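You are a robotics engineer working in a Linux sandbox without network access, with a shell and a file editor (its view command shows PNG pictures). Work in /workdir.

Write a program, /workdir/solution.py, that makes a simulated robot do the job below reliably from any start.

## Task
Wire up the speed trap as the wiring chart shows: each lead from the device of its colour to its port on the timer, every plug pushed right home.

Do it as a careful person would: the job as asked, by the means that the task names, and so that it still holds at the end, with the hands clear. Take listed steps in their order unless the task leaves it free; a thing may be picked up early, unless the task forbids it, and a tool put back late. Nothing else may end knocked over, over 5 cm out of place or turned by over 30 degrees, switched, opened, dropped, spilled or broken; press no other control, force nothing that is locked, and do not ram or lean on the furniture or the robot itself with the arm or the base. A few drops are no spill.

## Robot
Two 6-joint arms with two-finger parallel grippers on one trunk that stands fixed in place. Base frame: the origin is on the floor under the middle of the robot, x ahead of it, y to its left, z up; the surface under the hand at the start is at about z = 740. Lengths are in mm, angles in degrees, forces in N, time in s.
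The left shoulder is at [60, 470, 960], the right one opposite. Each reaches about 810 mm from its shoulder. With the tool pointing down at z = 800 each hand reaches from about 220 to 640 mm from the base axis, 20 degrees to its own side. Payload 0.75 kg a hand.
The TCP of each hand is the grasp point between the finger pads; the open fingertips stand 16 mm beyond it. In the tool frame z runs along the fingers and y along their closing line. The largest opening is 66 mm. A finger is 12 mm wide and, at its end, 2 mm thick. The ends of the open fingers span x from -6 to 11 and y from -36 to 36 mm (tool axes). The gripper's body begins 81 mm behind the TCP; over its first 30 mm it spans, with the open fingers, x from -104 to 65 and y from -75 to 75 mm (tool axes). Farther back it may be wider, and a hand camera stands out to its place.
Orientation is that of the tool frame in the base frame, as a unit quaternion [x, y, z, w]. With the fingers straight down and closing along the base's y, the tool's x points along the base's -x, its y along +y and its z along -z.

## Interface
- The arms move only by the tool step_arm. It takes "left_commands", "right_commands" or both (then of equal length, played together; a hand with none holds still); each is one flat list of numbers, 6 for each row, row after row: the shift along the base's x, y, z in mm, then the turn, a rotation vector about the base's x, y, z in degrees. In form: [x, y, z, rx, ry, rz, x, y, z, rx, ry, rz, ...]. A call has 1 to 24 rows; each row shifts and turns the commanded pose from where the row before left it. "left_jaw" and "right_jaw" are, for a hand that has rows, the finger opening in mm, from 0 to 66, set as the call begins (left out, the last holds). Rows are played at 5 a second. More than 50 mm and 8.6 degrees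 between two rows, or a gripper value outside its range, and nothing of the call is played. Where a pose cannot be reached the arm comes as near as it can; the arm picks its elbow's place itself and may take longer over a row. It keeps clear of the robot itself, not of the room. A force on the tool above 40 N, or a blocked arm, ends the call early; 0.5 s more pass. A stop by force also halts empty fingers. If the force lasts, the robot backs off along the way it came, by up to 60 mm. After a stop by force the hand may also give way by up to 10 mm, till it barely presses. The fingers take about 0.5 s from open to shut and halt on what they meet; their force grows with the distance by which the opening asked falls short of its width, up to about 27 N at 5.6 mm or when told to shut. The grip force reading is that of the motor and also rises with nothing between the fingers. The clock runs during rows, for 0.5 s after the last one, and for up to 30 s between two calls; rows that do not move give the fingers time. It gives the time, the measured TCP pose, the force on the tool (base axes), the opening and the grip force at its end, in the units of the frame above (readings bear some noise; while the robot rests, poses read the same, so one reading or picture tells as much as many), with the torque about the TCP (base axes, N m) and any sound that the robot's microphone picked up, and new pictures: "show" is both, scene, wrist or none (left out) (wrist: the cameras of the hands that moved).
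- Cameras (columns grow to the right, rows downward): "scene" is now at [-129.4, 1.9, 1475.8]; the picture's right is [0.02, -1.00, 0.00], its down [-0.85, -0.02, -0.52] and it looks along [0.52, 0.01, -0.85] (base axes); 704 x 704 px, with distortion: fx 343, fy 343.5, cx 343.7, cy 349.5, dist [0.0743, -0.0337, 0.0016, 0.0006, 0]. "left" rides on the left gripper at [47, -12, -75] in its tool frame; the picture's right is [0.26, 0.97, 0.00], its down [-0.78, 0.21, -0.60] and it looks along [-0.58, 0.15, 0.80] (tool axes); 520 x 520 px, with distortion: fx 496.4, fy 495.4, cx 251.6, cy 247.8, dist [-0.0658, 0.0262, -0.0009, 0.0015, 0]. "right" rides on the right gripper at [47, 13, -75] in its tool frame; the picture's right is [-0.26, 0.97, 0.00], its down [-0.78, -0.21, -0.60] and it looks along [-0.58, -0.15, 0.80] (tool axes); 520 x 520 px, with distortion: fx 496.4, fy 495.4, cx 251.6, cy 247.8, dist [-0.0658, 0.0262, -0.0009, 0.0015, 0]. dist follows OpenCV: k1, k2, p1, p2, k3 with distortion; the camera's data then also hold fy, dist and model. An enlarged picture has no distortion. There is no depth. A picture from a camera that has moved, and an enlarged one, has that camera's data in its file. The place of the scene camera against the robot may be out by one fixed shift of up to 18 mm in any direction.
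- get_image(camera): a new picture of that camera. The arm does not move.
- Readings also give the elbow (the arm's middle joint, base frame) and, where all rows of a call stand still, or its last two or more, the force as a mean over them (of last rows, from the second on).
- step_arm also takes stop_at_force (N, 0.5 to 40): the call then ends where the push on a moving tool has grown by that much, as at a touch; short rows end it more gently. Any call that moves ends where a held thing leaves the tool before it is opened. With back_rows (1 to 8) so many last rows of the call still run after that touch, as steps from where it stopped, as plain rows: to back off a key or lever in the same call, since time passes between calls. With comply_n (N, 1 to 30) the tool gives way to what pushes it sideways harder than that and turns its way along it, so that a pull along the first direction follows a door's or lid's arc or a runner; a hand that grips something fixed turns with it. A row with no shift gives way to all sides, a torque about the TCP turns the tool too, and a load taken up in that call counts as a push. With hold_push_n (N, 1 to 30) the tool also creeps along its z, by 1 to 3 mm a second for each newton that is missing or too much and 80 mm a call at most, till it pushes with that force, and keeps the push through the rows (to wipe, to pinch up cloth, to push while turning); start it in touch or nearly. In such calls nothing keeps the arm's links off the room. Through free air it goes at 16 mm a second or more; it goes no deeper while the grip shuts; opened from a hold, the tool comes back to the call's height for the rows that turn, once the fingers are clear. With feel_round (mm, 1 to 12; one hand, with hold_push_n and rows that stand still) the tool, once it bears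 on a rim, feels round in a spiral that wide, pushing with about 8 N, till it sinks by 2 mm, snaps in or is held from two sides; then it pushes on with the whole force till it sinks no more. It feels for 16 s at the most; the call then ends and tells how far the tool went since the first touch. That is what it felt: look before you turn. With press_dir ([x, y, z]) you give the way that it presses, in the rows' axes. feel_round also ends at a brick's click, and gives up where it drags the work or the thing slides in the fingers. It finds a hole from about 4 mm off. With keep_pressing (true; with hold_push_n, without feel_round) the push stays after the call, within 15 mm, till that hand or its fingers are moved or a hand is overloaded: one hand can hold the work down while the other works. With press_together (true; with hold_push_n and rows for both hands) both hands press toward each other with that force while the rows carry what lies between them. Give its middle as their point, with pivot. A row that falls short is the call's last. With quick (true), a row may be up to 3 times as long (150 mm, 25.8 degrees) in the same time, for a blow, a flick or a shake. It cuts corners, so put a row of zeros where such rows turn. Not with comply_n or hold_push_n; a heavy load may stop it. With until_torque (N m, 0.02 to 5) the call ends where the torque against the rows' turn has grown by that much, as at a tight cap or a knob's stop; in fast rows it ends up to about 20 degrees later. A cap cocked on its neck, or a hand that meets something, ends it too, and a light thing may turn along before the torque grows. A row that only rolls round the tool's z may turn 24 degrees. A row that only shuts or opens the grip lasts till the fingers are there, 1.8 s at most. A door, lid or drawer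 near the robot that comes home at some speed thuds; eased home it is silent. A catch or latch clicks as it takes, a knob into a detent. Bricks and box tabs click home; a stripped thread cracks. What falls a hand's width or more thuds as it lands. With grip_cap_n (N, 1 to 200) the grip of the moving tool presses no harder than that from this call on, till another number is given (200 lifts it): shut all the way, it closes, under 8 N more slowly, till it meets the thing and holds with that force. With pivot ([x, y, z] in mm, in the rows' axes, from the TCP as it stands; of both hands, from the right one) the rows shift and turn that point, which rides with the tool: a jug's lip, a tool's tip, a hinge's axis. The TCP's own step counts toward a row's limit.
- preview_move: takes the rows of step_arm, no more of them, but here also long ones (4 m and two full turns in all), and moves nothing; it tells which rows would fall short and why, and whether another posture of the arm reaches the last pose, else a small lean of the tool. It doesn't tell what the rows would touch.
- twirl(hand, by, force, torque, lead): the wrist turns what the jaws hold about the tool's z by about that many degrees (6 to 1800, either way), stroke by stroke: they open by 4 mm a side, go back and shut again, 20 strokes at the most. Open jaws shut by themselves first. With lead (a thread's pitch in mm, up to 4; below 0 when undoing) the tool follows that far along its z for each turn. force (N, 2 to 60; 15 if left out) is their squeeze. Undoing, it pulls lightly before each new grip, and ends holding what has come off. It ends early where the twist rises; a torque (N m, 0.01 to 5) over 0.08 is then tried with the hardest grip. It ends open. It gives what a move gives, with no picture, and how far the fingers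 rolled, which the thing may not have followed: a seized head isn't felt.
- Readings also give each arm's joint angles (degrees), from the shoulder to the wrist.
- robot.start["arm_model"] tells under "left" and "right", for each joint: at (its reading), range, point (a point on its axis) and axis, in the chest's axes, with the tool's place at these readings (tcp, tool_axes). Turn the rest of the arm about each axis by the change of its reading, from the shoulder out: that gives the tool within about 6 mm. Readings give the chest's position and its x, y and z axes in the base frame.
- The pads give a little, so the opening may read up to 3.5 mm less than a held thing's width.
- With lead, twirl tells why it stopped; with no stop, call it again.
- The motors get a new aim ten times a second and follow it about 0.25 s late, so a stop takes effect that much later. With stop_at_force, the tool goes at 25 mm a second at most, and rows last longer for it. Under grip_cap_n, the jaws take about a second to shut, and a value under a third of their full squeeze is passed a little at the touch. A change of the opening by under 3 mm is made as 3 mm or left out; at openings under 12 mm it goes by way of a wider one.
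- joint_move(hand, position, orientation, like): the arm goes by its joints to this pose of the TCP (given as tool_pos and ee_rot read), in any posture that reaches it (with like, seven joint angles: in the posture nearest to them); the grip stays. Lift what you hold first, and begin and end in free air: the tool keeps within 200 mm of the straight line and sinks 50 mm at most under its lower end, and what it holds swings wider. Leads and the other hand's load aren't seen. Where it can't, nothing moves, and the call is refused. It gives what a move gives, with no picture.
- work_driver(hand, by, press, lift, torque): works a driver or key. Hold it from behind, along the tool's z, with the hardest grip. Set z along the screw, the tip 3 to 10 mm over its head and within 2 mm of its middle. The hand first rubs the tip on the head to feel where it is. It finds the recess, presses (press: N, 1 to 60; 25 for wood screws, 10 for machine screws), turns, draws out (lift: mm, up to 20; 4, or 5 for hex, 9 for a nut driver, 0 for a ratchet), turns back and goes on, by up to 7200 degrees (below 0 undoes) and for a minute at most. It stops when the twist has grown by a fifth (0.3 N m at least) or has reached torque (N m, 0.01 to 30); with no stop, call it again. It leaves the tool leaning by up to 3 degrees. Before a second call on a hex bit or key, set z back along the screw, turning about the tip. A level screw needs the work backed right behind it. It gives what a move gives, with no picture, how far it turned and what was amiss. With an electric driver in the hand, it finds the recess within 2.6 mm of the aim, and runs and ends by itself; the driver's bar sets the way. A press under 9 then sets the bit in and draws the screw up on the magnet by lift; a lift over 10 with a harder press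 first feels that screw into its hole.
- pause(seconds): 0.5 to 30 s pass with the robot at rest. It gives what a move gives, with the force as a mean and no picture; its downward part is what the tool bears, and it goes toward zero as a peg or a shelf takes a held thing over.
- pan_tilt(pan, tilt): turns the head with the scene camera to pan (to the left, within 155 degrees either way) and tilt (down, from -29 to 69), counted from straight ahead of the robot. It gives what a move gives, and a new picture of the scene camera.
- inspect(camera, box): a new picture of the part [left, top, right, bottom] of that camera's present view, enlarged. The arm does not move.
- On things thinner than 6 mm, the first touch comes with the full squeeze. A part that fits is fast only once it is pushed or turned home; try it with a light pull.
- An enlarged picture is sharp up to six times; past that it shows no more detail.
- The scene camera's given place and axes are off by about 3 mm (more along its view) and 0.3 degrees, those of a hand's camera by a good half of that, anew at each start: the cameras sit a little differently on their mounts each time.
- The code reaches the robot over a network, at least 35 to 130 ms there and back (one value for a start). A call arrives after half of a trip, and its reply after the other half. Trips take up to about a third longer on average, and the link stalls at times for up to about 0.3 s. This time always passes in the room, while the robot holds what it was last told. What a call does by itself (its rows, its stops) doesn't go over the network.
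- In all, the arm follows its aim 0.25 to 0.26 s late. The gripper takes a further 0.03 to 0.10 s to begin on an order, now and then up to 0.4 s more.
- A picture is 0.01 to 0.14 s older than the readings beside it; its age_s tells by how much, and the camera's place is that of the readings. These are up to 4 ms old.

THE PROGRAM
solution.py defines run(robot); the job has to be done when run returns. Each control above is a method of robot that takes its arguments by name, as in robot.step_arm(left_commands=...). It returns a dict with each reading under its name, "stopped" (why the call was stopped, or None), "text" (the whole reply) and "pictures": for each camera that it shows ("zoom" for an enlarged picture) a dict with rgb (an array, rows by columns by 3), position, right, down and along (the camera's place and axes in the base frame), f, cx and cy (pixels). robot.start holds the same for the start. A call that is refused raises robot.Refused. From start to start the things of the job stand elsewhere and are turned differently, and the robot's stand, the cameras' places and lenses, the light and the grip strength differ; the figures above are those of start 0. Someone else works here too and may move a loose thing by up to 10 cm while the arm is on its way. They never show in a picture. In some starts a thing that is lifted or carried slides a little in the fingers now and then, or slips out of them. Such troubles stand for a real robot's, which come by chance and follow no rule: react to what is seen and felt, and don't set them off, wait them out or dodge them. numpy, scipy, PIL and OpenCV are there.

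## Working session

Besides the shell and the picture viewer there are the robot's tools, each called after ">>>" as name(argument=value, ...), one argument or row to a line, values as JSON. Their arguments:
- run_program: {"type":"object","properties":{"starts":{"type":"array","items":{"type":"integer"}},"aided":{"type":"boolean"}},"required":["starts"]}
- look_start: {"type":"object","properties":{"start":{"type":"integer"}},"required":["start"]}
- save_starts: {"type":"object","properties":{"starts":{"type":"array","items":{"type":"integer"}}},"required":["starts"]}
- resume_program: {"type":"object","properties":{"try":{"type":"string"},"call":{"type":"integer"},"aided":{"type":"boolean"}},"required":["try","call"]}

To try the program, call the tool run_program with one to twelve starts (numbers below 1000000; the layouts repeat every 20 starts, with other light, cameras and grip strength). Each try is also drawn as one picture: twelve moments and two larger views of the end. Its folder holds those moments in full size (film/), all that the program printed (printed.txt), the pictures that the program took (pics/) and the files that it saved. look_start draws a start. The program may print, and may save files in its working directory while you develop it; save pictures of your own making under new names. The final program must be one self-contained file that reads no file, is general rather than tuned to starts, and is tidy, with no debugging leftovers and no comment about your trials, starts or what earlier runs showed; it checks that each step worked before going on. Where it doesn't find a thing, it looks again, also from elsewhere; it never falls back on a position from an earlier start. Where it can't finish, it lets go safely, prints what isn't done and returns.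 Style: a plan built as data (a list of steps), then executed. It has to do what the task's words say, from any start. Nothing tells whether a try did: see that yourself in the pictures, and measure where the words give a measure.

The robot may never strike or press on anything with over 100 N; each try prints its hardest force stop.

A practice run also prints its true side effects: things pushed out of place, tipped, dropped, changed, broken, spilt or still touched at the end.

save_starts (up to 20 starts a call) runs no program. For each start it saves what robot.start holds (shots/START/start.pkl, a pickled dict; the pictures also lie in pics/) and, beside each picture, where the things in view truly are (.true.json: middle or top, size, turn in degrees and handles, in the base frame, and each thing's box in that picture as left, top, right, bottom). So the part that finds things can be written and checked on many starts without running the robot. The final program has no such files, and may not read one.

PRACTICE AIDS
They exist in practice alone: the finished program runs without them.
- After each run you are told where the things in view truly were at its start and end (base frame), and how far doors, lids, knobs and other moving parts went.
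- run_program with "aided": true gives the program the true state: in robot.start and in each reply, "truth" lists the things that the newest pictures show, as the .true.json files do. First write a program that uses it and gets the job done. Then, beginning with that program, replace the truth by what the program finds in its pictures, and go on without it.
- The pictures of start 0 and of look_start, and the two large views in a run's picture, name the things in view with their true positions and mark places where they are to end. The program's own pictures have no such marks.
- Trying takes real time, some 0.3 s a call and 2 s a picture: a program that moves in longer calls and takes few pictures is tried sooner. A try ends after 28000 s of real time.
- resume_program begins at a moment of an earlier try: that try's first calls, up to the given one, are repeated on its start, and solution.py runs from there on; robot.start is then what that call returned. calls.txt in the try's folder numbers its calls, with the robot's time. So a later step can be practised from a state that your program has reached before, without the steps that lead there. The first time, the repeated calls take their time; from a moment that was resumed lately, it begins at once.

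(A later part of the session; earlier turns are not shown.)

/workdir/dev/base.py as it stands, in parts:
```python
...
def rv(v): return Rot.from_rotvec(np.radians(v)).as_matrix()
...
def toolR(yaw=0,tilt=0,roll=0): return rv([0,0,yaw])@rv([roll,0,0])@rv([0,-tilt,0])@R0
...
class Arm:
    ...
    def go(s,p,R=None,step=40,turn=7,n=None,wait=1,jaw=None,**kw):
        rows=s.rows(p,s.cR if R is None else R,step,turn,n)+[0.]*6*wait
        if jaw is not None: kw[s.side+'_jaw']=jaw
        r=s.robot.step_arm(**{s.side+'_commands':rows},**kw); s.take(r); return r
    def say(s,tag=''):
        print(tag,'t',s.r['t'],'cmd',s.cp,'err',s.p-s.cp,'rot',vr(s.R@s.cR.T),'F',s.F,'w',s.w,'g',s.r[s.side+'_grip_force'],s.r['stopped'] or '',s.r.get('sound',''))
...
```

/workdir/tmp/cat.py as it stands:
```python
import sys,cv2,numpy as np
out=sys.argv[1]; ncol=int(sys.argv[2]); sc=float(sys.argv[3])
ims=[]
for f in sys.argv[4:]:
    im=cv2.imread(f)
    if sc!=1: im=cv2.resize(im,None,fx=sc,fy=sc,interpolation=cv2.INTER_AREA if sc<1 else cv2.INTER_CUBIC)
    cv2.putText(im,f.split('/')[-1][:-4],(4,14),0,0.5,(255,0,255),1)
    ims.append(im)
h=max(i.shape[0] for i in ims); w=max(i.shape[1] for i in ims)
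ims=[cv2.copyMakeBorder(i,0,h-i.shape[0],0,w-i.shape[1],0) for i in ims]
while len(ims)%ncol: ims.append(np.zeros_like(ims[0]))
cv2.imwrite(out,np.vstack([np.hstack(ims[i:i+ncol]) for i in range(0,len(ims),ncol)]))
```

>>> run_program(
  starts=[10,12,13,14,16,17,18,19],
  aided=true,
)

```text
start 10: the program ran to its end; ended at 4 s after 5 calls; force stops 0; side effects: none; picture: runs/004_start10/film.png
truly, at the start (base frame, mm): white lead middle [289.0, 177.0, 742.0]; white plug middle [405.0, 206.0, 746.0], turned -87.0 degrees; white plug middle [407.0, 160.0, 746.0], turned -87.0 degrees; green lead middle [331.0, -56.0, 743.0]; green plug middle [446.0, -67.0, 746.0], turned -110.0 degrees; green plug middle [444.0, -113.0, 746.0], turned -108.0 degrees; yellow lead middle [337.0, 311.0, 742.0]; yellow plug middle [458.0, 309.0, 746.0], turned -102.0 degrees; yellow plug middle [449.0, 264.0, 746.0], turned -102.0 degrees; blue lead middle [265.0, -174.0, 742.0]; blue plug middle [372.0, -121.0, 746.0], turned -75.0 degrees; blue plug middle [384.0, -166.0, 746.0], turned -75.0 degrees; red lead middle [304.0, 4.0, 743.0]; red plug middle [428.0, 36.0, 746.0], turned -85.0 degrees; red plug middle [416.0, -3.0, 746.0], turned -79.0 degrees
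truly, at the end (base frame, mm): white lead middle [289.0, 177.0, 742.0]; white plug middle [405.0, 206.0, 746.0], turned -87.0 degrees; white plug middle [407.0, 160.0, 746.0], turned -87.0 degrees; green lead middle [331.0, -56.0, 743.0]; green plug middle [446.0, -67.0, 746.0], turned -110.0 degrees; green plug middle [444.0, -113.0, 746.0], turned -108.0 degrees; yellow lead middle [337.0, 311.0, 742.0]; yellow plug middle [458.0, 309.0, 746.0], turned -102.0 degrees; yellow plug middle [449.0, 264.0, 746.0], turned -102.0 degrees; blue lead middle [265.0, -174.0, 742.0]; blue plug middle [372.0, -121.0, 746.0], turned -75.0 degrees; blue plug middle [384.0, -166.0, 746.0], turned -75.0 degrees; red lead middle [304.0, 4.0, 743.0]; red plug middle [428.0, 36.0, 746.0], turned -85.0 degrees; red plug middle [416.0, -3.0, 746.0], turned -79.0 degrees

start 12: the program ran to its end; ended at 3 s after 5 calls; force stops 0; side effects: none; picture: runs/004_start12/film.png
truly, at the start (base frame, mm): white lead middle [325.0, 206.0, 742.0]; white plug middle [444.0, 218.0, 746.0], turned -96.0 degrees; white plug middle [439.0, 172.0, 746.0], turned -96.0 degrees; green lead middle [319.0, -75.0, 742.0]; green plug middle [431.0, -29.0, 746.0], turned -79.0 degrees; green plug middle [440.0, -74.0, 746.0], turned -79.0 degrees; yellow lead middle [324.0, 364.0, 742.0]; yellow plug middle [442.0, 334.0, 746.0], turned -116.0 degrees; yellow plug middle [422.0, 292.0, 746.0], turned -116.0 degrees; blue lead middle [338.0, -184.0, 742.0]; blue plug middle [442.0, -125.0, 746.0], turned -72.0 degrees; blue plug middle [456.0, -169.0, 746.0], turned -72.0 degrees; red lead middle [298.0, 15.0, 742.0]; red plug middle [411.0, 59.0, 746.0], turned -80.0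 degrees; red plug middle [419.0, 13.0, 746.0], turned -80.0 degrees
truly, at the end (base frame, mm): white lead middle [325.0, 206.0, 742.0]; white plug middle [444.0, 218.0, 746.0], turned -96.0 degrees; white plug middle [439.0, 172.0, 746.0], turned -96.0 degrees; green lead middle [319.0, -75.0, 742.0]; green plug middle [431.0, -29.0, 746.0], turned -79.0 degrees; green plug middle [440.0, -74.0, 746.0], turned -79.0 degrees; yellow lead middle [324.0, 364.0, 742.0]; yellow plug middle [442.0, 334.0, 746.0], turned -116.0 degrees; yellow plug middle [422.0, 292.0, 746.0], turned -116.0 degrees; blue lead middle [338.0, -184.0, 742.0]; blue plug middle [442.0, -125.0, 746.0], turned -72.0 degrees; blue plug middle [456.0, -169.0, 746.0], turned -72.0 degrees; red lead middle [298.0, 15.0, 742.0]; red plug middle [411.0, 59.0, 746.0], turned -80.0 degrees; red plug middle [419.0, 13.0, 746.0], turned -80.0 degrees

start 13: the program ran to its end; ended at 3 s after 5 calls; force stops 0; side effects: none; picture: runs/004_start13/film.png
truly, at the start (base frame, mm): white lead middle [329.0, 187.0, 742.0]; white plug middle [448.0, 178.0, 746.0], turned -106.0 degrees; white plug middle [435.0, 133.0, 746.0], turned -106.0 degrees; green lead middle [293.0, -22.0, 742.0]; green plug middle [414.0, -20.0, 746.0], turned -100.0 degrees; green plug middle [406.0, -66.0, 746.0], turned -100.0 degrees; yellow lead middle [314.0, 347.0, 742.0]; yellow plug middle [424.0, 294.0, 746.0], turned -126.0 degrees; yellow plug middle [397.0, 257.0, 746.0], turned -126.0 degrees; blue lead middle [330.0, -112.0, 742.0]; blue plug middle [449.0, -117.0, 746.0], turned -104.0 degrees; blue plug middle [438.0, -161.0, 746.0], turned -104.0 degrees; red lead middle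 [317.0, 49.0, 742.0]; red plug middle [438.0, 63.0, 746.0], turned -94.0 degrees; red plug middle [434.0, 17.0, 746.0], turned -94.0 degrees
truly, at the end (base frame, mm): white lead middle [329.0, 187.0, 742.0]; white plug middle [448.0, 178.0, 746.0], turned -106.0 degrees; white plug middle [435.0, 133.0, 746.0], turned -106.0 degrees; green lead middle [293.0, -22.0, 742.0]; green plug middle [414.0, -20.0, 746.0], turned -100.0 degrees; green plug middle [406.0, -66.0, 746.0], turned -100.0 degrees; yellow lead middle [314.0, 347.0, 742.0]; yellow plug middle [424.0, 294.0, 746.0], turned -126.0 degrees; yellow plug middle [397.0, 257.0, 746.0], turned -126.0 degrees; blue lead middle [330.0, -112.0, 742.0]; blue plug middle [449.0, -117.0, 746.0], turned -104.0 degrees; blue plug middle [438.0, -161.0, 746.0], turned -104.0 degrees; red lead middle [317.0, 49.0, 742.0]; red plug middle [438.0, 63.0, 746.0], turned -94.0 degrees; red plug middle [434.0, 17.0, 746.0], turned -94.0 degrees

start 14: the program ran to its end; ended at 3 s after 5 calls; force stops 0; side effects: none; picture: runs/004_start14/film.png
truly, at the start (base frame, mm): white lead middle [366.0, 265.0, 747.0]; white plug middle [484.0, 255.0, 746.0], turned -107.0 degrees; white plug middle [470.0, 211.0, 746.0], turned -107.0 degrees; green lead middle [326.0, -14.0, 742.0]; green plug middle [438.0, 33.0, 746.0], turned -78.0 degrees; green plug middle [447.0, -12.0, 746.0], turned -78.0 degrees; yellow lead middle [284.0, 235.0, 742.0]; yellow plug middle [376.0, 313.0, 746.0], turned -60.0 degrees; yellow plug middle [399.0, 273.0, 746.0], turned -60.0 degrees; blue lead middle [382.0, -204.0, 742.0]; blue plug middle [483.0, -142.0, 746.0], turned -69.0 degrees; blue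 plug middle [499.0, -185.0, 746.0], turned -69.0 degrees; red lead middle [354.0, 147.0, 742.0]; red plug middle [475.0, 161.0, 746.0], turned -95.0 degrees; red plug middle [471.0, 115.0, 746.0], turned -95.0 degrees
truly, at the end (base frame, mm): white lead middle [366.0, 265.0, 747.0]; white plug middle [484.0, 255.0, 746.0], turned -107.0 degrees; white plug middle [470.0, 211.0, 746.0], turned -107.0 degrees; green lead middle [326.0, -14.0, 742.0]; green plug middle [438.0, 33.0, 746.0], turned -78.0 degrees; green plug middle [447.0, -12.0, 746.0], turned -78.0 degrees; yellow lead middle [284.0, 235.0, 742.0]; yellow plug middle [376.0, 313.0, 746.0], turned -60.0 degrees; yellow plug middle [399.0, 273.0, 746.0], turned -60.0 degrees; blue lead middle [382.0, -204.0, 742.0]; blue plug middle [483.0, -142.0, 746.0], turned -69.0 degrees; blue plug middle [499.0, -185.0, 746.0], turned -69.0 degrees; red lead middle [354.0, 147.0, 742.0]; red plug middle [475.0, 161.0, 746.0], turned -95.0 degrees; red plug middle [471.0, 115.0, 746.0], turned -95.0 degrees

start 16: the program ran to its end; ended at 3 s after 5 calls; force stops 0; side effects: none; picture: runs/004_start16/film.png
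truly, at the start (base frame, mm): white lead middle [277.0, 102.0, 742.0]; white plug middle [382.0, 160.0, 746.0], turned -72.0 degrees; white plug middle [395.0, 116.0, 746.0], turned -72.0 degrees; green lead middle [315.0, -16.0, 742.0]; green plug middle [433.0, -24.0, 746.0], turned -110.0 degrees; green plug middle [423.0, -80.0, 746.0], turned -109.0 degrees; yellow lead middle [303.0, 262.0, 742.0]; yellow plug middle [405.0, 328.0, 746.0], turned -68.0 degrees; yellow plug middle [422.0, 285.0, 746.0], turned -68.0 degrees; blue lead middle [271.0, -201.0, 742.0]; blue plug middle [370.0, -135.0, 746.0], turned -67.0 degrees; blue plug middle [388.0, -177.0, 746.0], turned -67.0 degrees; red lead middle [268.0, 54.0, 745.0]; red plug middle [390.0, 68.0, 747.0], turned 103.0 degrees; red plug middle [375.0, 30.0, 746.0], turned 66.0 degrees
truly, at the end (base frame, mm): white lead middle [277.0, 102.0, 742.0]; white plug middle [382.0, 160.0, 746.0], turned -72.0 degrees; white plug middle [395.0, 116.0, 746.0], turned -72.0 degrees; green lead middle [315.0, -16.0, 742.0]; green plug middle [433.0, -24.0, 746.0], turned -110.0 degrees; green plug middle [423.0, -80.0, 746.0], turned -109.0 degrees; yellow lead middle [303.0, 262.0, 742.0]; yellow plug middle [405.0, 328.0, 746.0], turned -68.0 degrees; yellow plug middle [422.0, 285.0, 746.0], turned -68.0 degrees; blue lead middle [271.0, -201.0, 742.0]; blue plug middle [370.0, -135.0, 746.0], turned -67.0 degrees; blue plug middle [388.0, -177.0, 746.0], turned -67.0 degrees; red lead middle [268.0, 54.0, 745.0]; red plug middle [390.0, 68.0, 747.0], turned 103.0 degrees; red plug middle [375.0, 30.0, 746.0], turned 66.0 degrees

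start 17: the program ran to its end; ended at 3 s after 5 calls; force stops 0; side effects: none; picture: runs/004_start17/film.png
truly, at the start (base frame, mm): white lead middle [299.0, 205.0, 744.0]; white plug middle [415.0, 240.0, 746.0], turned -73.0 degrees; white plug middle [414.0, 204.0, 746.0], turned -84.0 degrees; green lead middle [329.0, 70.0, 744.0]; green plug middle [442.0, 26.0, 746.0], turned -121.0 degrees; green plug middle [417.0, -13.0, 746.0], turned -124.0 degrees; yellow lead middle [344.0, 255.0, 742.0]; yellow plug middle [435.0, 336.0, 746.0], turned -59.0 degrees; yellow plug middle [458.0, 296.0, 746.0], turned -58.0 degrees; blue lead middle [287.0, -178.0, 742.0]; blue plug middle [379.0, -103.0, 746.0], turned -62.0 degrees; blue plug middle [401.0, -143.0, 746.0], turned -62.0 degrees; red lead middle [327.0, 110.0, 743.0]; red plug middle [443.0, 151.0, 746.0], turned -82.0 degrees; red plug middle [447.0, 102.0, 746.0], turned -81.0 degrees
truly, at the end (base frame, mm): white lead middle [299.0, 205.0, 744.0]; white plug middle [415.0, 240.0, 746.0], turned -73.0 degrees; white plug middle [414.0, 204.0, 746.0], turned -84.0 degrees; green lead middle [329.0, 70.0, 744.0]; green plug middle [442.0, 26.0, 746.0], turned -121.0 degrees; green plug middle [417.0, -13.0, 746.0], turned -124.0 degrees; yellow lead middle [344.0, 255.0, 742.0]; yellow plug middle [435.0, 336.0, 746.0], turned -59.0 degrees; yellow plug middle [458.0, 296.0, 746.0], turned -58.0 degrees; blue lead middle [287.0, -178.0, 742.0]; blue plug middle [379.0, -103.0, 746.0], turned -62.0 degrees; blue plug middle [401.0, -143.0, 746.0], turned -62.0 degrees; red lead middle [327.0, 110.0, 743.0]; red plug middle [443.0, 151.0, 746.0], turned -82.0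 degrees; red plug middle [447.0, 102.0, 746.0], turned -81.0 degrees

start 18: the program ran to its end; ended at 3 s after 5 calls; force stops 0; side effects: none; picture: runs/004_start18/film.png
truly, at the start (base frame, mm): white lead middle [334.0, 124.0, 743.0]; white plug middle [418.0, 209.0, 746.0], turned -56.0 degrees; white plug middle [444.0, 170.0, 746.0], turned -56.0 degrees; green lead middle [353.0, 34.0, 744.0]; green plug middle [472.0, 13.0, 746.0], turned -112.0 degrees; green plug middle [457.0, -29.0, 746.0], turned -112.0 degrees; yellow lead middle [360.0, 368.0, 742.0]; yellow plug middle [478.0, 394.0, 746.0], turned -89.0 degrees; yellow plug middle [479.0, 348.0, 746.0], turned -89.0 degrees; blue lead middle [389.0, -115.0, 742.0]; blue plug middle [507.0, -102.0, 746.0], turned -95.0 degrees; blue plug middle [503.0, -148.0, 746.0], turned -95.0 degrees; red lead middle [377.0, 64.0, 744.0]; red plug middle [485.0, 113.0, 746.0], turned -82.0 degrees; red plug middle [500.0, 71.0, 746.0], turned -76.0 degrees
truly, at the end (base frame, mm): white lead middle [334.0, 124.0, 743.0]; white plug middle [418.0, 209.0, 746.0], turned -56.0 degrees; white plug middle [444.0, 170.0, 746.0], turned -56.0 degrees; green lead middle [353.0, 34.0, 744.0]; green plug middle [472.0, 13.0, 746.0], turned -112.0 degrees; green plug middle [457.0, -29.0, 746.0], turned -112.0 degrees; yellow lead middle [360.0, 368.0, 742.0]; yellow plug middle [478.0, 394.0, 746.0], turned -89.0 degrees; yellow plug middle [479.0, 348.0, 746.0], turned -89.0 degrees; blue lead middle [389.0, -115.0, 742.0]; blue plug middle [507.0, -102.0, 746.0], turned -95.0 degrees; blue plug middle [503.0, -148.0, 746.0], turned -95.0 degrees; red lead middle [377.0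, 64.0, 744.0]; red plug middle [485.0, 113.0, 746.0], turned -82.0 degrees; red plug middle [500.0, 71.0, 746.0], turned -76.0 degrees

start 19: the program ran to its end; ended at 3 s after 5 calls; force stops 0; side effects: none; picture: runs/004_start19/film.png
truly, at the start (base frame, mm): white lead middle [328.0, 82.0, 742.0]; white plug middle [437.0, 102.0, 746.0], turned -101.0 degrees; white plug middle [450.0, 57.0, 746.0], turned -95.0 degrees; green lead middle [316.0, -169.0, 742.0]; green plug middle [432.0, -136.0, 746.0], turned -85.0 degrees; green plug middle [436.0, -181.0, 746.0], turned -85.0 degrees; yellow lead middle [333.0, 159.0, 742.0]; yellow plug middle [438.0, 220.0, 746.0], turned -71.0 degrees; yellow plug middle [453.0, 176.0, 746.0], turned -71.0 degrees; blue lead middle [331.0, -258.0, 742.0]; blue plug middle [445.0, -222.0, 746.0], turned -84.0 degrees; blue plug middle [450.0, -268.0, 746.0], turned -84.0 degrees; red lead middle [308.0, 27.0, 744.0]; red plug middle [422.0, -15.0, 746.0], turned -116.0 degrees; red plug middle [400.0, -52.0, 746.0], turned -123.0 degrees
truly, at the end (base frame, mm): white lead middle [328.0, 82.0, 742.0]; white plug middle [437.0, 102.0, 746.0], turned -101.0 degrees; white plug middle [450.0, 57.0, 746.0], turned -95.0 degrees; green lead middle [316.0, -169.0, 742.0]; green plug middle [432.0, -136.0, 746.0], turned -85.0 degrees; green plug middle [436.0, -181.0, 746.0], turned -85.0 degrees; yellow lead middle [333.0, 159.0, 742.0]; yellow plug middle [438.0, 220.0, 746.0], turned -71.0 degrees; yellow plug middle [453.0, 176.0, 746.0], turned -71.0 degrees; blue lead middle [331.0, -258.0, 742.0]; blue plug middle [445.0, -222.0, 746.0], turned -84.0 degrees; blue plug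 middle [450.0, -268.0, 746.0], turned -84.0 degrees; red lead middle [308.0, 27.0, 744.0]; red plug middle [422.0, -15.0, 746.0], turned -116.0 degrees; red plug middle [400.0, -52.0, 746.0], turned -123.0 degrees
```

```bash
cd /workdir; ls runs; python3 - <<'E'
import glob,cv2,numpy as np
ims=[]
for s in [4,10,14,16,17,18]:
    f=glob.glob(f'runs/00[34]_start{s}/pics/002_zoom.png')[0]
    im=cv2.imread(f)[130:600]; cv2.putText(im,str(s),(5,25),0,1,(0,0,255),2); ims.append(im)
cv2.imwrite('tmp/a.png',np.vstack([np.hstack(ims[i:i+2]) for i in (0,2,4)]))
E
```

```text
002_start0
003_start0
003_start1
003_start2
003_start3
003_start4
003_start5
003_start6
003_start7
003_start8
003_start9
004_start10
004_start12
004_start13
004_start14
004_start16
004_start17
004_start18
004_start19
```

View /workdir/tmp/a.png

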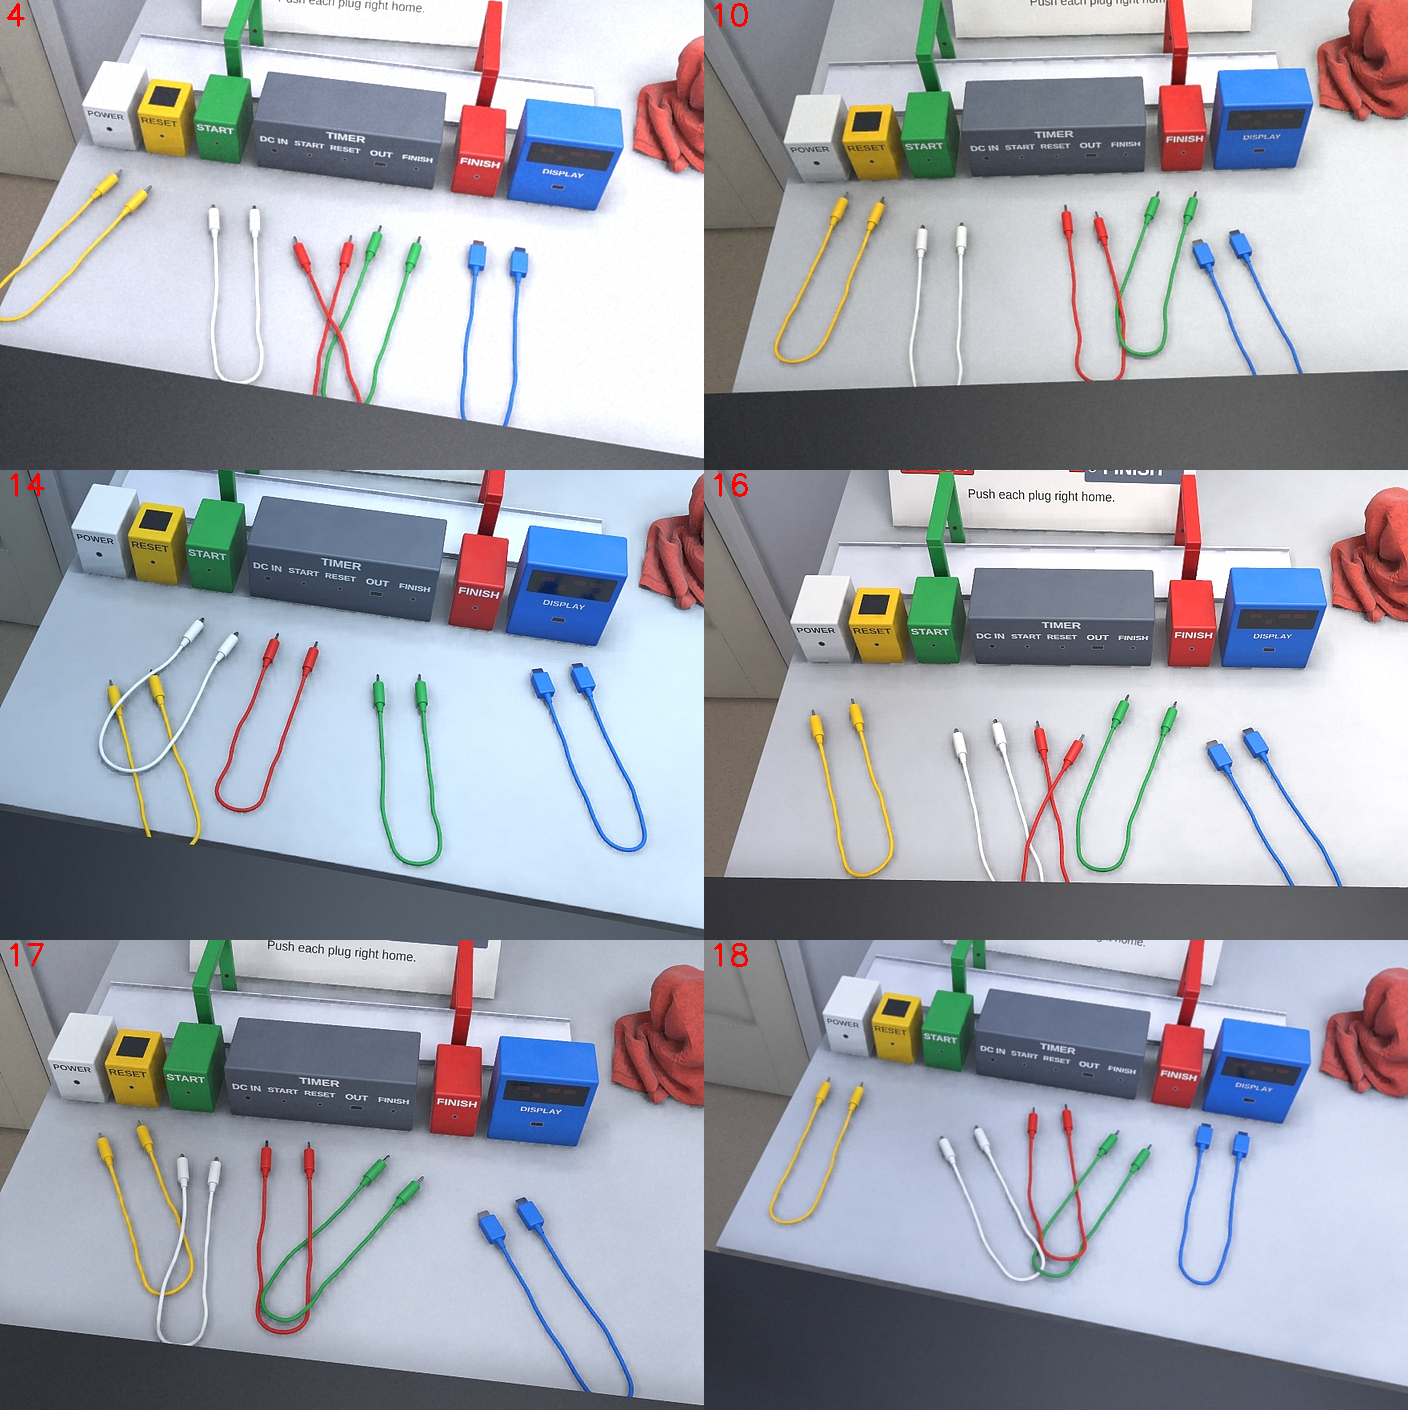

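```bash
cd /workdir; cat > solution.py <<'E'
import sys; sys.path.insert(0,'/workdir/dev')
from base import *
import json
def run(robot):
    L,Rr=Arm(robot,'left'),Arm(robot,'right')
    L.go([400,130,900],toolR(0,20),jaw=30,show='wrist'); L.say()
    L.go([460,130,790],toolR(0,20),jaw=12,show='wrist'); L.say()
    for d in ([0,0,0],[2,0,0],[2,0,0],[2,0,0],[0,1,0],[0,1,0],[0,1,0],[0,-1,0],[0,-1,0],[0,-1,0],[0,-1,0],[0,-1,0],[0,-1,0],[0,0,1],[0,0,1],[0,0,1],[0,0,1],[0,0,-1],[0,0,-1],[0,0,-1],[0,0,-1],[0,0,-1],[0,0,-1]):
        L.go(L.cp+d,show='wrist'); L.say(d)
    L.go([460,130,790],toolR(0,35),show='wrist'); L.say()
    L.go([460,130,790],toolR(0,10),show='both'); L.say()
    L.go([460,300,790],toolR(0,20),show='wrist'); L.say()
    L.go([300,400,950],toolR(0,20)); L.say()
    Rr.go([400,-100,900],toolR(0,20),jaw=12,show='wrist'); Rr.say()
    Rr.go([460,-100,790],toolR(0,20),show='wrist'); Rr.say()
    Rr.go([460,0,790],toolR(0,20),show='both'); Rr.say()
E
```

```text
(no output)
```

>>> run_program(
  starts=[0],
)

```text
start 0: the program ran to its end; ended at 39 s after 32 calls; force stops 0; side effects: none; picture: runs/005_start0/film.png
truly, at the start (base frame, mm): white lead middle [321.0, 124.0, 745.0]; white plug middle [414.0, 198.0, 746.0], turned -61.0 degrees; white plug middle [436.0, 158.0, 746.0], turned -65.0 degrees; green lead middle [317.0, -17.0, 742.0]; green plug middle [439.0, -21.0, 746.0], turned -103.0 degrees; green plug middle [428.0, -66.0, 746.0], turned -103.0 degrees; yellow lead middle [302.0, 276.0, 742.0]; yellow plug middle [417.0, 313.0, 746.0], turned -83.0 degrees; yellow plug middle [423.0, 268.0, 746.0], turned -83.0 degrees; blue lead middle [301.0, -201.0, 742.0]; blue plug middle [400.0, -135.0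, 746.0], turned -68.0 degrees; blue plug middle [418.0, -178.0, 746.0], turned -68.0 degrees; red lead middle [314.0, 78.0, 742.0]; red plug middle [436.0, 86.0, 746.0], turned -97.0 degrees; red plug middle [430.0, 40.0, 746.0], turned -98.0 degrees
truly, at the end (base frame, mm): white lead middle [321.0, 124.0, 745.0]; white plug middle [414.0, 198.0, 746.0], turned -61.0 degrees; white plug middle [436.0, 158.0, 746.0], turned -65.0 degrees; green lead middle [317.0, -17.0, 742.0]; green plug middle [439.0, -21.0, 746.0], turned -103.0 degrees; green plug middle [428.0, -66.0, 746.0], turned -103.0 degrees; yellow lead middle [302.0, 276.0, 742.0]; yellow plug middle [417.0, 313.0, 746.0], turned -83.0 degrees; yellow plug middle [423.0, 268.0, 746.0], turned -83.0 degrees; blue lead middle [301.0, -201.0, 742.0]; blue plug middle [400.0, -135.0, 746.0], turned -68.0 degrees; blue plug middle [418.0, -178.0, 746.0], turned -68.0 degrees; red lead middle [314.0, 78.0, 742.0]; red plug middle [436.0, 86.0, 746.0], turned -97.0 degrees; red plug middle [430.0, 40.0, 746.0], turned -98.0 degrees; wiring chart middle [837.0, 58.0, 873.0], turned -89.0 degrees
md [466. 131. 790.] err [-3.3  3.2 -1.9] rot [ 0.04 -0.15 -0.23] F [-2.8  3.6  0.1] w 12.0 g 0.1  
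[0, -1, 0] t 14.0 cmd [466. 130. 790.] err [-2.9  3.8 -1.5] rot [ 0.04 -0.15 -0.23] F [-3.2  2.7  0.9] w 12.0 g 0.0  
[0, -1, 0] t 15.0 cmd [466. 129. 790.] err [-2.8  4.7 -1.4] rot [ 0.04 -0.15 -0.23] F [-3.2  3.7  1.1] w 12.0 g 0.0  
[0, -1, 0] t 16.1 cmd [466. 128. 790.] err [-2.8  5.3 -1.6] rot [ 0.04 -0.15 -0.23] F [-3.6  4.3  0.8] w 12.0 g 0.0  
[0, -1, 0] t 17.1 cmd [466. 127. 790.] err [-2.5  5.9 -0.8] rot [ 0.04 -0.15 -0.23] F [-2.3  3.1  0.7] w 12.0 g 0.2  
[0, 0, 1] t 18.1 cmd [466. 127. 791.] err [-2.2  5.5 -1.3] rot [ 0.04 -0.15 -0.23] F [-3.1  3.4  1. ] w 12.0 g 0.1  
[0, 0, 1] t 19.2 cmd [466. 127. 792.] err [-2.3  5.4 -2.3] rot [ 0.04 -0.15 -0.23] F [-1.4  1.8  0.7] w 12.0 g 0.1  
[0, 0, 1] t 20.2 cmd [466. 127. 793.] err [-2.1  5.2 -3.3] rot [ 0.04 -0.15 -0.23] F [-0.9  1.2  0.4] w 12.0 g 0.0  
[0, 0, 1] t 21.2 cmd [466. 127. 794.] err [-3.   6.1 -4.5] rot [ 0.36  0.08 -0.05] F [-1.6  2.8  0.5] w 12.0 g 0.1  
[0, 0, -1] t 22.3 cmd [466. 127. 793.] err [-2.9  6.  -3.5] rot [ 0.36  0.08 -0.05] F [-1.   1.1  0.6] w 12.0 g 0.1  
[0, 0, -1] t 23.3 cmd [466. 127. 792.] err [-2.9  5.9 -2.5] rot [ 0.36  0.08 -0.05] F [-1.1  1.4  1.6] w 12.0 g 0.1  
[0, 0, -1] t 24.4 cmd [466. 127. 791.] err [-2.9  5.8 -1.5] rot [ 0.25  0.08 -0.07] F [-1.   1.4  1.3] w 12.0 g 0.0  
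[0, 0, -1] t 25.4 cmd [466. 127. 790.] err [-2.8  5.6 -0.5] rot [0.23 0.08 0.04] F [-1.   1.8  1.8] w 12.0 g 0.1  
[0, 0, -1] t 26.5 cmd [466. 127. 789.] err [-3.3  5.2 -0.1] rot [ 0.25  0.08 -0.07] F [-1.5  1.9  1.2] w 12.0 g 0.1  
[0, 0, -1] t 27.5 cmd [466. 127. 788.] err [-2.9  4.7 -0.9] rot [0.23 0.08 0.04] F [-0.7  1.7  1.2] w 12.0 g 0.0  
 t 28.9 cmd [460. 130. 790.] err [ -3.    6.3 -12.2] rot [ 1.05  0.56 -0.27] F [ 2.9 -3.8 -2.8] w 12.0 g 0.1  
 t 30.6 cmd [460. 130. 790.] err [-3.9  3.5 -1. ] rot [ 0.03 -0.33 -0.34] F [-3.7  4.   0.7] w 12.0 g 0.0  
 t 32.5 cmd [460. 300. 790.] err [-6.3  2.8 -6.8] rot [0.19 1.11 0.27] F [ 4.4 -1.6 -2.8] w 12.0 g 0.0  
 t 34.7 cmd [300. 400. 950.] err [-1.2 -0.7  2.7] rot [-0.41 -0.28 -0.31] F [ 3.5 -0.9  0.2] w 12.0 g 0.0  
 t 36.4 cmd [ 400. -100.  900.] err [-0.7 -1.7  4.8] rot [ 0.7  -0.04  0.01] F [1.3 0.1 1.3] w 11.9 g 0.0  
 t 38.0 cmd [ 460. -100.  790.] err [-4.9 -4.  -0.4] rot [-0.13  0.42  0.09] F [-2.3 -3.2  1.9] w 11.9 g 0.1  
 t 39.4 cmd [460.   0. 790.] err [-3.  -3.4 -1.1] rot [-0.06 -0.04  0.34] F [-5.1 -6.1  0.4] w 11.9 g 0.0
```

```bash
cd /workdir; cat runs/005_start0/printed.txt; ls runs/005_start0/pics/*.png | tr '\n' ' ' | sed 's#runs/005_start0/pics/##g'; cd runs/005_start0/pics; python3 ../../../tmp/cat.py /workdir/tmp/a.png 3 1 001_left.png 002_left.png 026_left.png 027_left.png 028_left.png $(ls *_right.png | tail -1)
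```

```text
 t 2.0 cmd [400. 130. 900.] err [-1.8  1.6  2.9] rot [-0.07 -0.28 -0.25] F [0.1 0.3 1.7] w 30.0 g 0.0  
 t 3.6 cmd [460. 130. 790.] err [-5.7  3.5 -1.5] rot [ 0.13  0.19 -0.09] F [-2.4  2.2  1.6] w 12.0 g 0.0  
[0, 0, 0] t 4.7 cmd [460. 130. 790.] err [-5.5  3.3 -1.5] rot [ 0.13  0.19 -0.09] F [-2.2  2.9  2.5] w 12.0 g 0.1  
[2, 0, 0] t 5.7 cmd [462. 130. 790.] err [-5.3  2.7 -1.4] rot [ 0.15  0.08 -0.21] F [-3.2  1.9  1.8] w 12.0 g 0.0  
[2, 0, 0] t 6.8 cmd [464. 130. 790.] err [-5.6  2.8 -1.6] rot [ 0.17 -0.04 -0.32] F [-2.7  2.   0.9] w 12.0 g 0.0  
[2, 0, 0] t 7.8 cmd [466. 130. 790.] err [-4.9  3.  -1.6] rot [ 0.06 -0.04 -0.34] F [-3.9  4.1  0.6] w 12.0 g 0.0  
[0, 1, 0] t 8.8 cmd [466. 131. 790.] err [-4.7  1.9 -1.5] rot [ 0.06 -0.04 -0.34] F [-3.4  2.9  1.5] w 12.0 g 0.0  
[0, 1, 0] t 9.9 cmd [466. 132. 790.] err [-3.7  1.6 -1.8] rot [ 0.04 -0.04 -0.23] F [-0.7  0.7  0.1] w 12.0 g 0.1  
[0, 1, 0] t 10.9 cmd [466. 133. 790.] err [-3.4  1.1 -1.9] rot [ 0.04 -0.04 -0.23] F [ 1.4 -1.1  0.4] w 12.0 g 0.1  
[0, -1, 0] t 11.9 cmd [466. 132. 790.] err [-3.3  2.2 -1.9] rot [ 0.06 -0.15 -0.34] F [0.4 0.7 0.7] w 12.0 g 0.2  
[0, -1, 0] t 12.9 cmd [466. 131. 790.] err [-3.3  3.2 -1.9] rot [ 0.04 -0.15 -0.23] F [-2.8  3.6  0.1] w 12.0 g 0.1  
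[0, -1, 0] t 14.0 cmd [466. 130. 790.] err [-2.9  3.8 -1.5] rot [ 0.04 -0.15 -0.23] F [-3.2  2.7  0.9] w 12.0 g 0.0  
[0, -1, 0] t 15.0 cmd [466. 129. 790.] err [-2.8  4.7 -1.4] rot [ 0.04 -0.15 -0.23] F [-3.2  3.7  1.1] w 12.0 g 0.0  
[0, -1, 0] t 16.1 cmd [466. 128. 790.] err [-2.8  5.3 -1.6] rot [ 0.04 -0.15 -0.23] F [-3.6  4.3  0.8] w 12.0 g 0.0  
[0, -1, 0] t 17.1 cmd [466. 127. 790.] err [-2.5  5.9 -0.8] rot [ 0.04 -0.15 -0.23] F [-2.3  3.1  0.7] w 12.0 g 0.2  
[0, 0, 1] t 18.1 cmd [466. 127. 791.] err [-2.2  5.5 -1.3] rot [ 0.04 -0.15 -0.23] F [-3.1  3.4  1. ] w 12.0 g 0.1  
[0, 0, 1] t 19.2 cmd [466. 127. 792.] err [-2.3  5.4 -2.3] rot [ 0.04 -0.15 -0.23] F [-1.4  1.8  0.7] w 12.0 g 0.1  
[0, 0, 1] t 20.2 cmd [466. 127. 793.] err [-2.1  5.2 -3.3] rot [ 0.04 -0.15 -0.23] F [-0.9  1.2  0.4] w 12.0 g 0.0  
[0, 0, 1] t 21.2 cmd [466. 127. 794.] err [-3.   6.1 -4.5] rot [ 0.36  0.08 -0.05] F [-1.6  2.8  0.5] w 12.0 g 0.1  
[0, 0, -1] t 22.3 cmd [466. 127. 793.] err [-2.9  6.  -3.5] rot [ 0.36  0.08 -0.05] F [-1.   1.1  0.6] w 12.0 g 0.1  
[0, 0, -1] t 23.3 cmd [466. 127. 792.] err [-2.9  5.9 -2.5] rot [ 0.36  0.08 -0.05] F [-1.1  1.4  1.6] w 12.0 g 0.1  
[0, 0, -1] t 24.4 cmd [466. 127. 791.] err [-2.9  5.8 -1.5] rot [ 0.25  0.08 -0.07] F [-1.   1.4  1.3] w 12.0 g 0.0  
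[0, 0, -1] t 25.4 cmd [466. 127. 790.] err [-2.8  5.6 -0.5] rot [0.23 0.08 0.04] F [-1.   1.8  1.8] w 12.0 g 0.1  
[0, 0, -1] t 26.5 cmd [466. 127. 789.] err [-3.3  5.2 -0.1] rot [ 0.25  0.08 -0.07] F [-1.5  1.9  1.2] w 12.0 g 0.1  
[0, 0, -1] t 27.5 cmd [466. 127. 788.] err [-2.9  4.7 -0.9] rot [0.23 0.08 0.04] F [-0.7  1.7  1.2] w 12.0 g 0.0  
 t 28.9 cmd [460. 130. 790.] err [ -3.    6.3 -12.2] rot [ 1.05  0.56 -0.27] F [ 2.9 -3.8 -2.8] w 12.0 g 0.1  
 t 30.6 cmd [460. 130. 790.] err [-3.9  3.5 -1. ] rot [ 0.03 -0.33 -0.34] F [-3.7  4.   0.7] w 12.0 g 0.0  
 t 32.5 cmd [460. 300. 790.] err [-6.3  2.8 -6.8] rot [0.19 1.11 0.27] F [ 4.4 -1.6 -2.8] w 12.0 g 0.0  
 t 34.7 cmd [300. 400. 950.] err [-1.2 -0.7  2.7] rot [-0.41 -0.28 -0.31] F [ 3.5 -0.9  0.2] w 12.0 g 0.0  
 t 36.4 cmd [ 400. -100.  900.] err [-0.7 -1.7  4.8] rot [ 0.7  -0.04  0.01] F [1.3 0.1 1.3] w 11.9 g 0.0  
 t 38.0 cmd [ 460. -100.  790.] err [-4.9 -4.  -0.4] rot [-0.13  0.42  0.09] F [-2.3 -3.2  1.9] w 11.9 g 0.1  
 t 39.4 cmd [460.   0. 790.] err [-3.  -3.4 -1.1] rot [-0.06 -0.04  0.34] F [-5.1 -6.1  0.4] w 11.9 g 0.0  
000_left.png 000_right.png 000_scene.png 001_left.png 002_left.png 003_left.png 004_left.png 006_left.png 007_left.png 008_left.png 009_left.png 010_left.png 012_left.png 013_left.png 014_left.png 015_left.png 016_left.png 018_left.png 019_left.png 020_left.png 021_left.png 022_left.png 024_left.png 025_left.png 026_left.png 027_left.png 028_left.png 030_left.png 031_left.png 032_left.png 032_scene.png 033_left.png 035_right.png 037_right.png 038_right.png 038_scene.png 
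```

View /workdir/tmp/a.png

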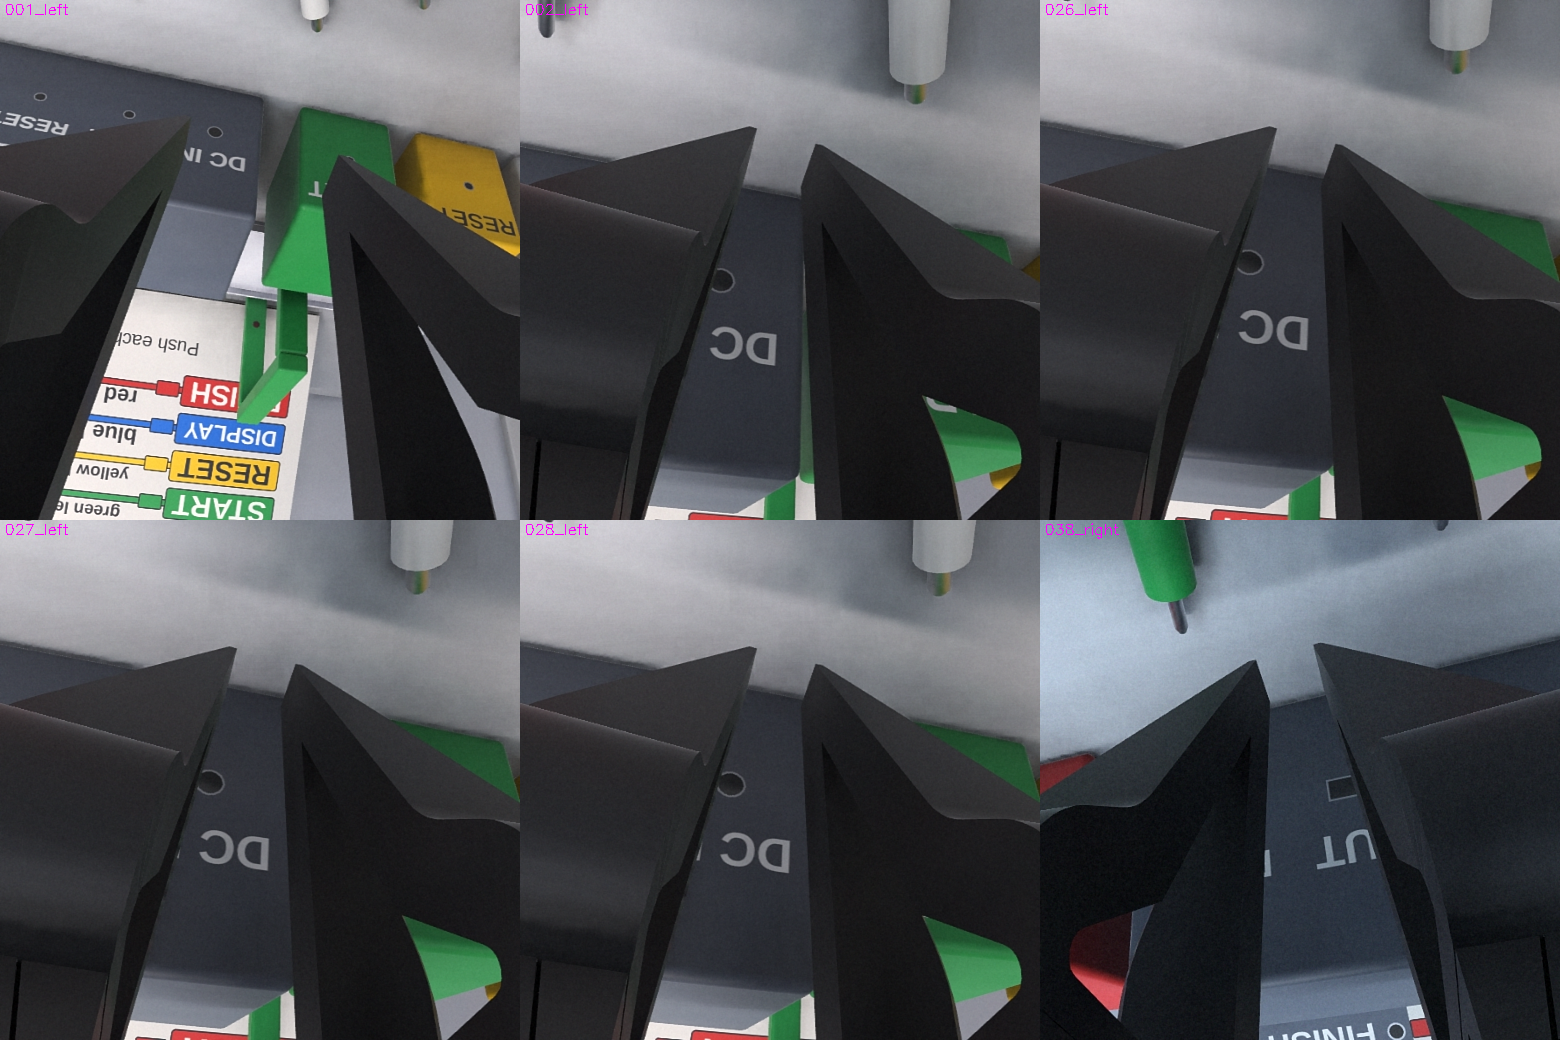

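```bash
cd /workdir; python3 - <<'E'
import cv2,numpy as np
a=cv2.imread('runs/005_start0/pics/032_scene.png')[100:380,130:480];b=cv2.imread('runs/005_start0/pics/038_scene.png')[100:380,230:580]
top=np.hstack([cv2.resize(x,None,fx=2,fy=2,interpolation=cv2.INTER_CUBIC) for x in (a,b)])
f=cv2.imread('runs/005_start0/film.png');print(f.shape)
h=f.shape[0]
f=f[int(h*0.52):]; f=cv2.resize(f,(1400,int(f.shape[0]*1400/f.shape[1])))
cv2.imwrite('tmp/a.png',np.vstack([top,f]))
E
```

```text
(1000, 1280, 3)
```

View /workdir/tmp/a.png

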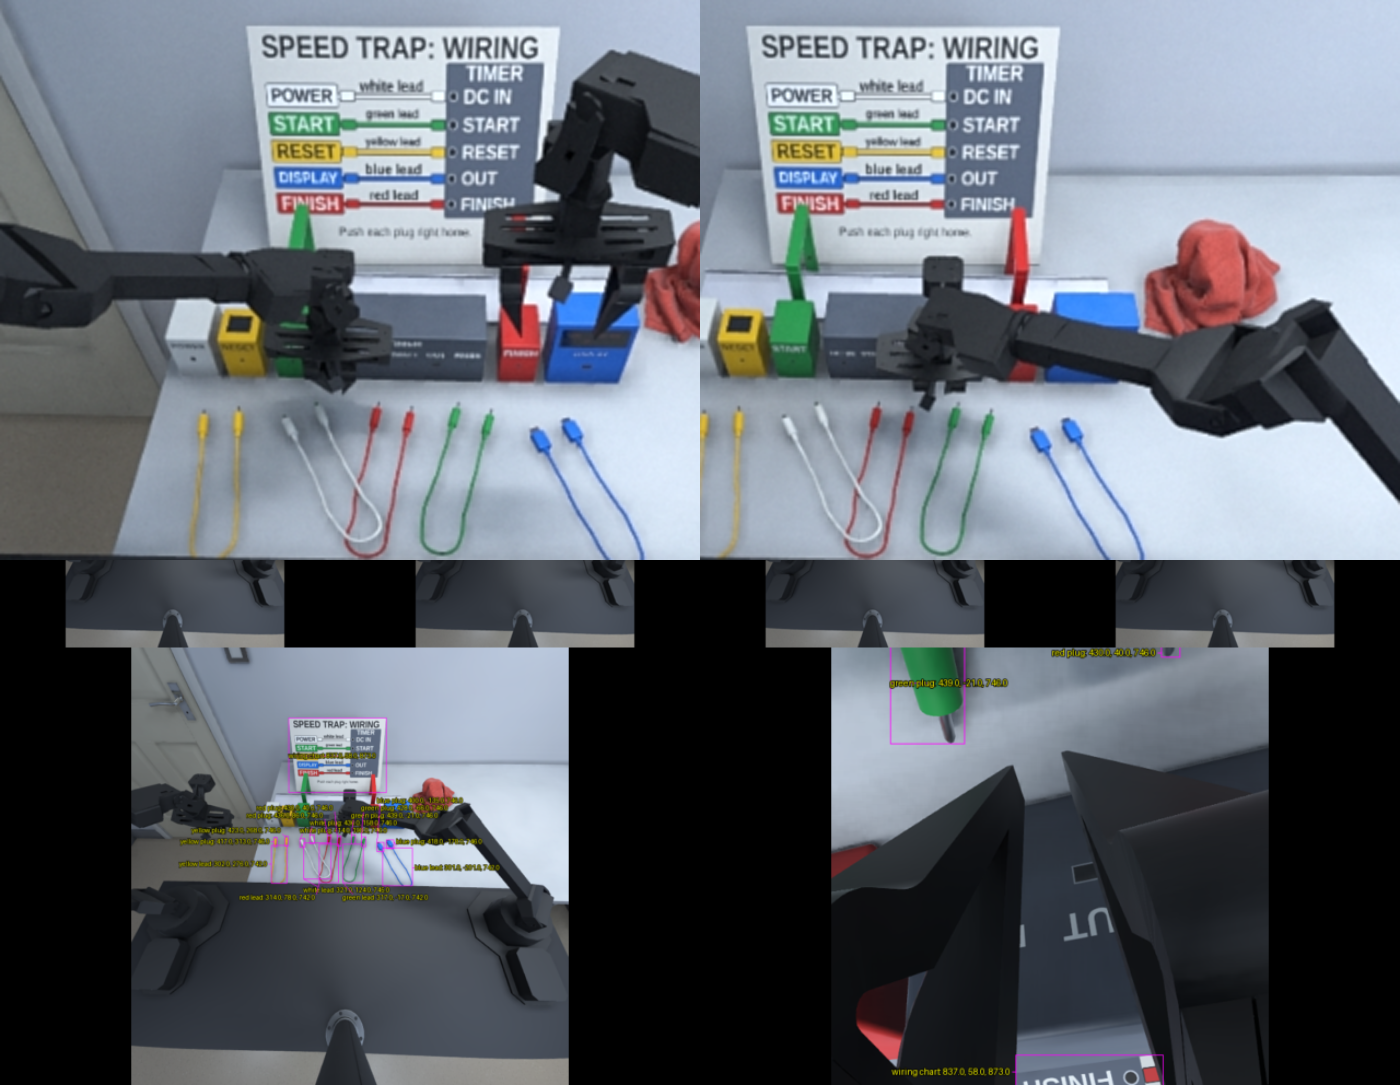

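```bash
cd /workdir; cat >> dev/base.py <<'E'
CAMT={'left':(np.array([47,-12,-75.]),np.array([[0.2588,0.9659,0],[-0.776,0.208,-0.596],[-0.576,0.154,0.803]]).T),
      'right':(np.array([47,13,-75.]),np.array([[-0.2588,0.9659,0],[-0.776,-0.208,-0.596],[-0.576,-0.154,0.803]]).T)}
def settle(A,p,R=None,it=3,tol=0.6):
    p=np.array(p,float)
    for i in range(it):
        e=p-A.p
        if np.abs(e).max()<tol: break
        A.go(A.cp+e,R)
def wzoom(robot,A,P,half):
    o,Rc=CAMT[A.side]; q=(np.array(P)-(A.p+A.R@o))@(A.R@Rc)
    u,v=252+496*q[0]/q[2],248+496*q[1]/q[2]
    return robot.inspect(camera=A.side,box=[int(u-half),int(v-half),int(u+half),int(v+half)])
E
cat > solution.py <<'E'
import sys; sys.path.insert(0,'/workdir/dev')
from base import *
import json
def run(robot):
    L,Rr=Arm(robot,'left'),Arm(robot,'right')
    R=toolR(7,20); ax=rv([0,0,7])@[1,0,0]
    g=np.array([423,268,746.])-6*ax
    tcp=g-R@[0,0,11]
    Rr.go([400,20,830],toolR(65,30),show='wrist'); Rr.say()
    L.go(tcp+[0,0,60],R,jaw=30,show='wrist'); L.say()
    L.go(tcp+[0,0,18],R); settle(L,tcp+[0,0,18]); L.say()
    robot.get_image(camera='left'); robot.get_image(camera='right')
    for i in range(7):
        L.go(L.cp-[0,0,4]); L.say()
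    robot.get_image(camera='left'); wzoom(robot,Rr,g,70)
E
```

```text
(no output)
```

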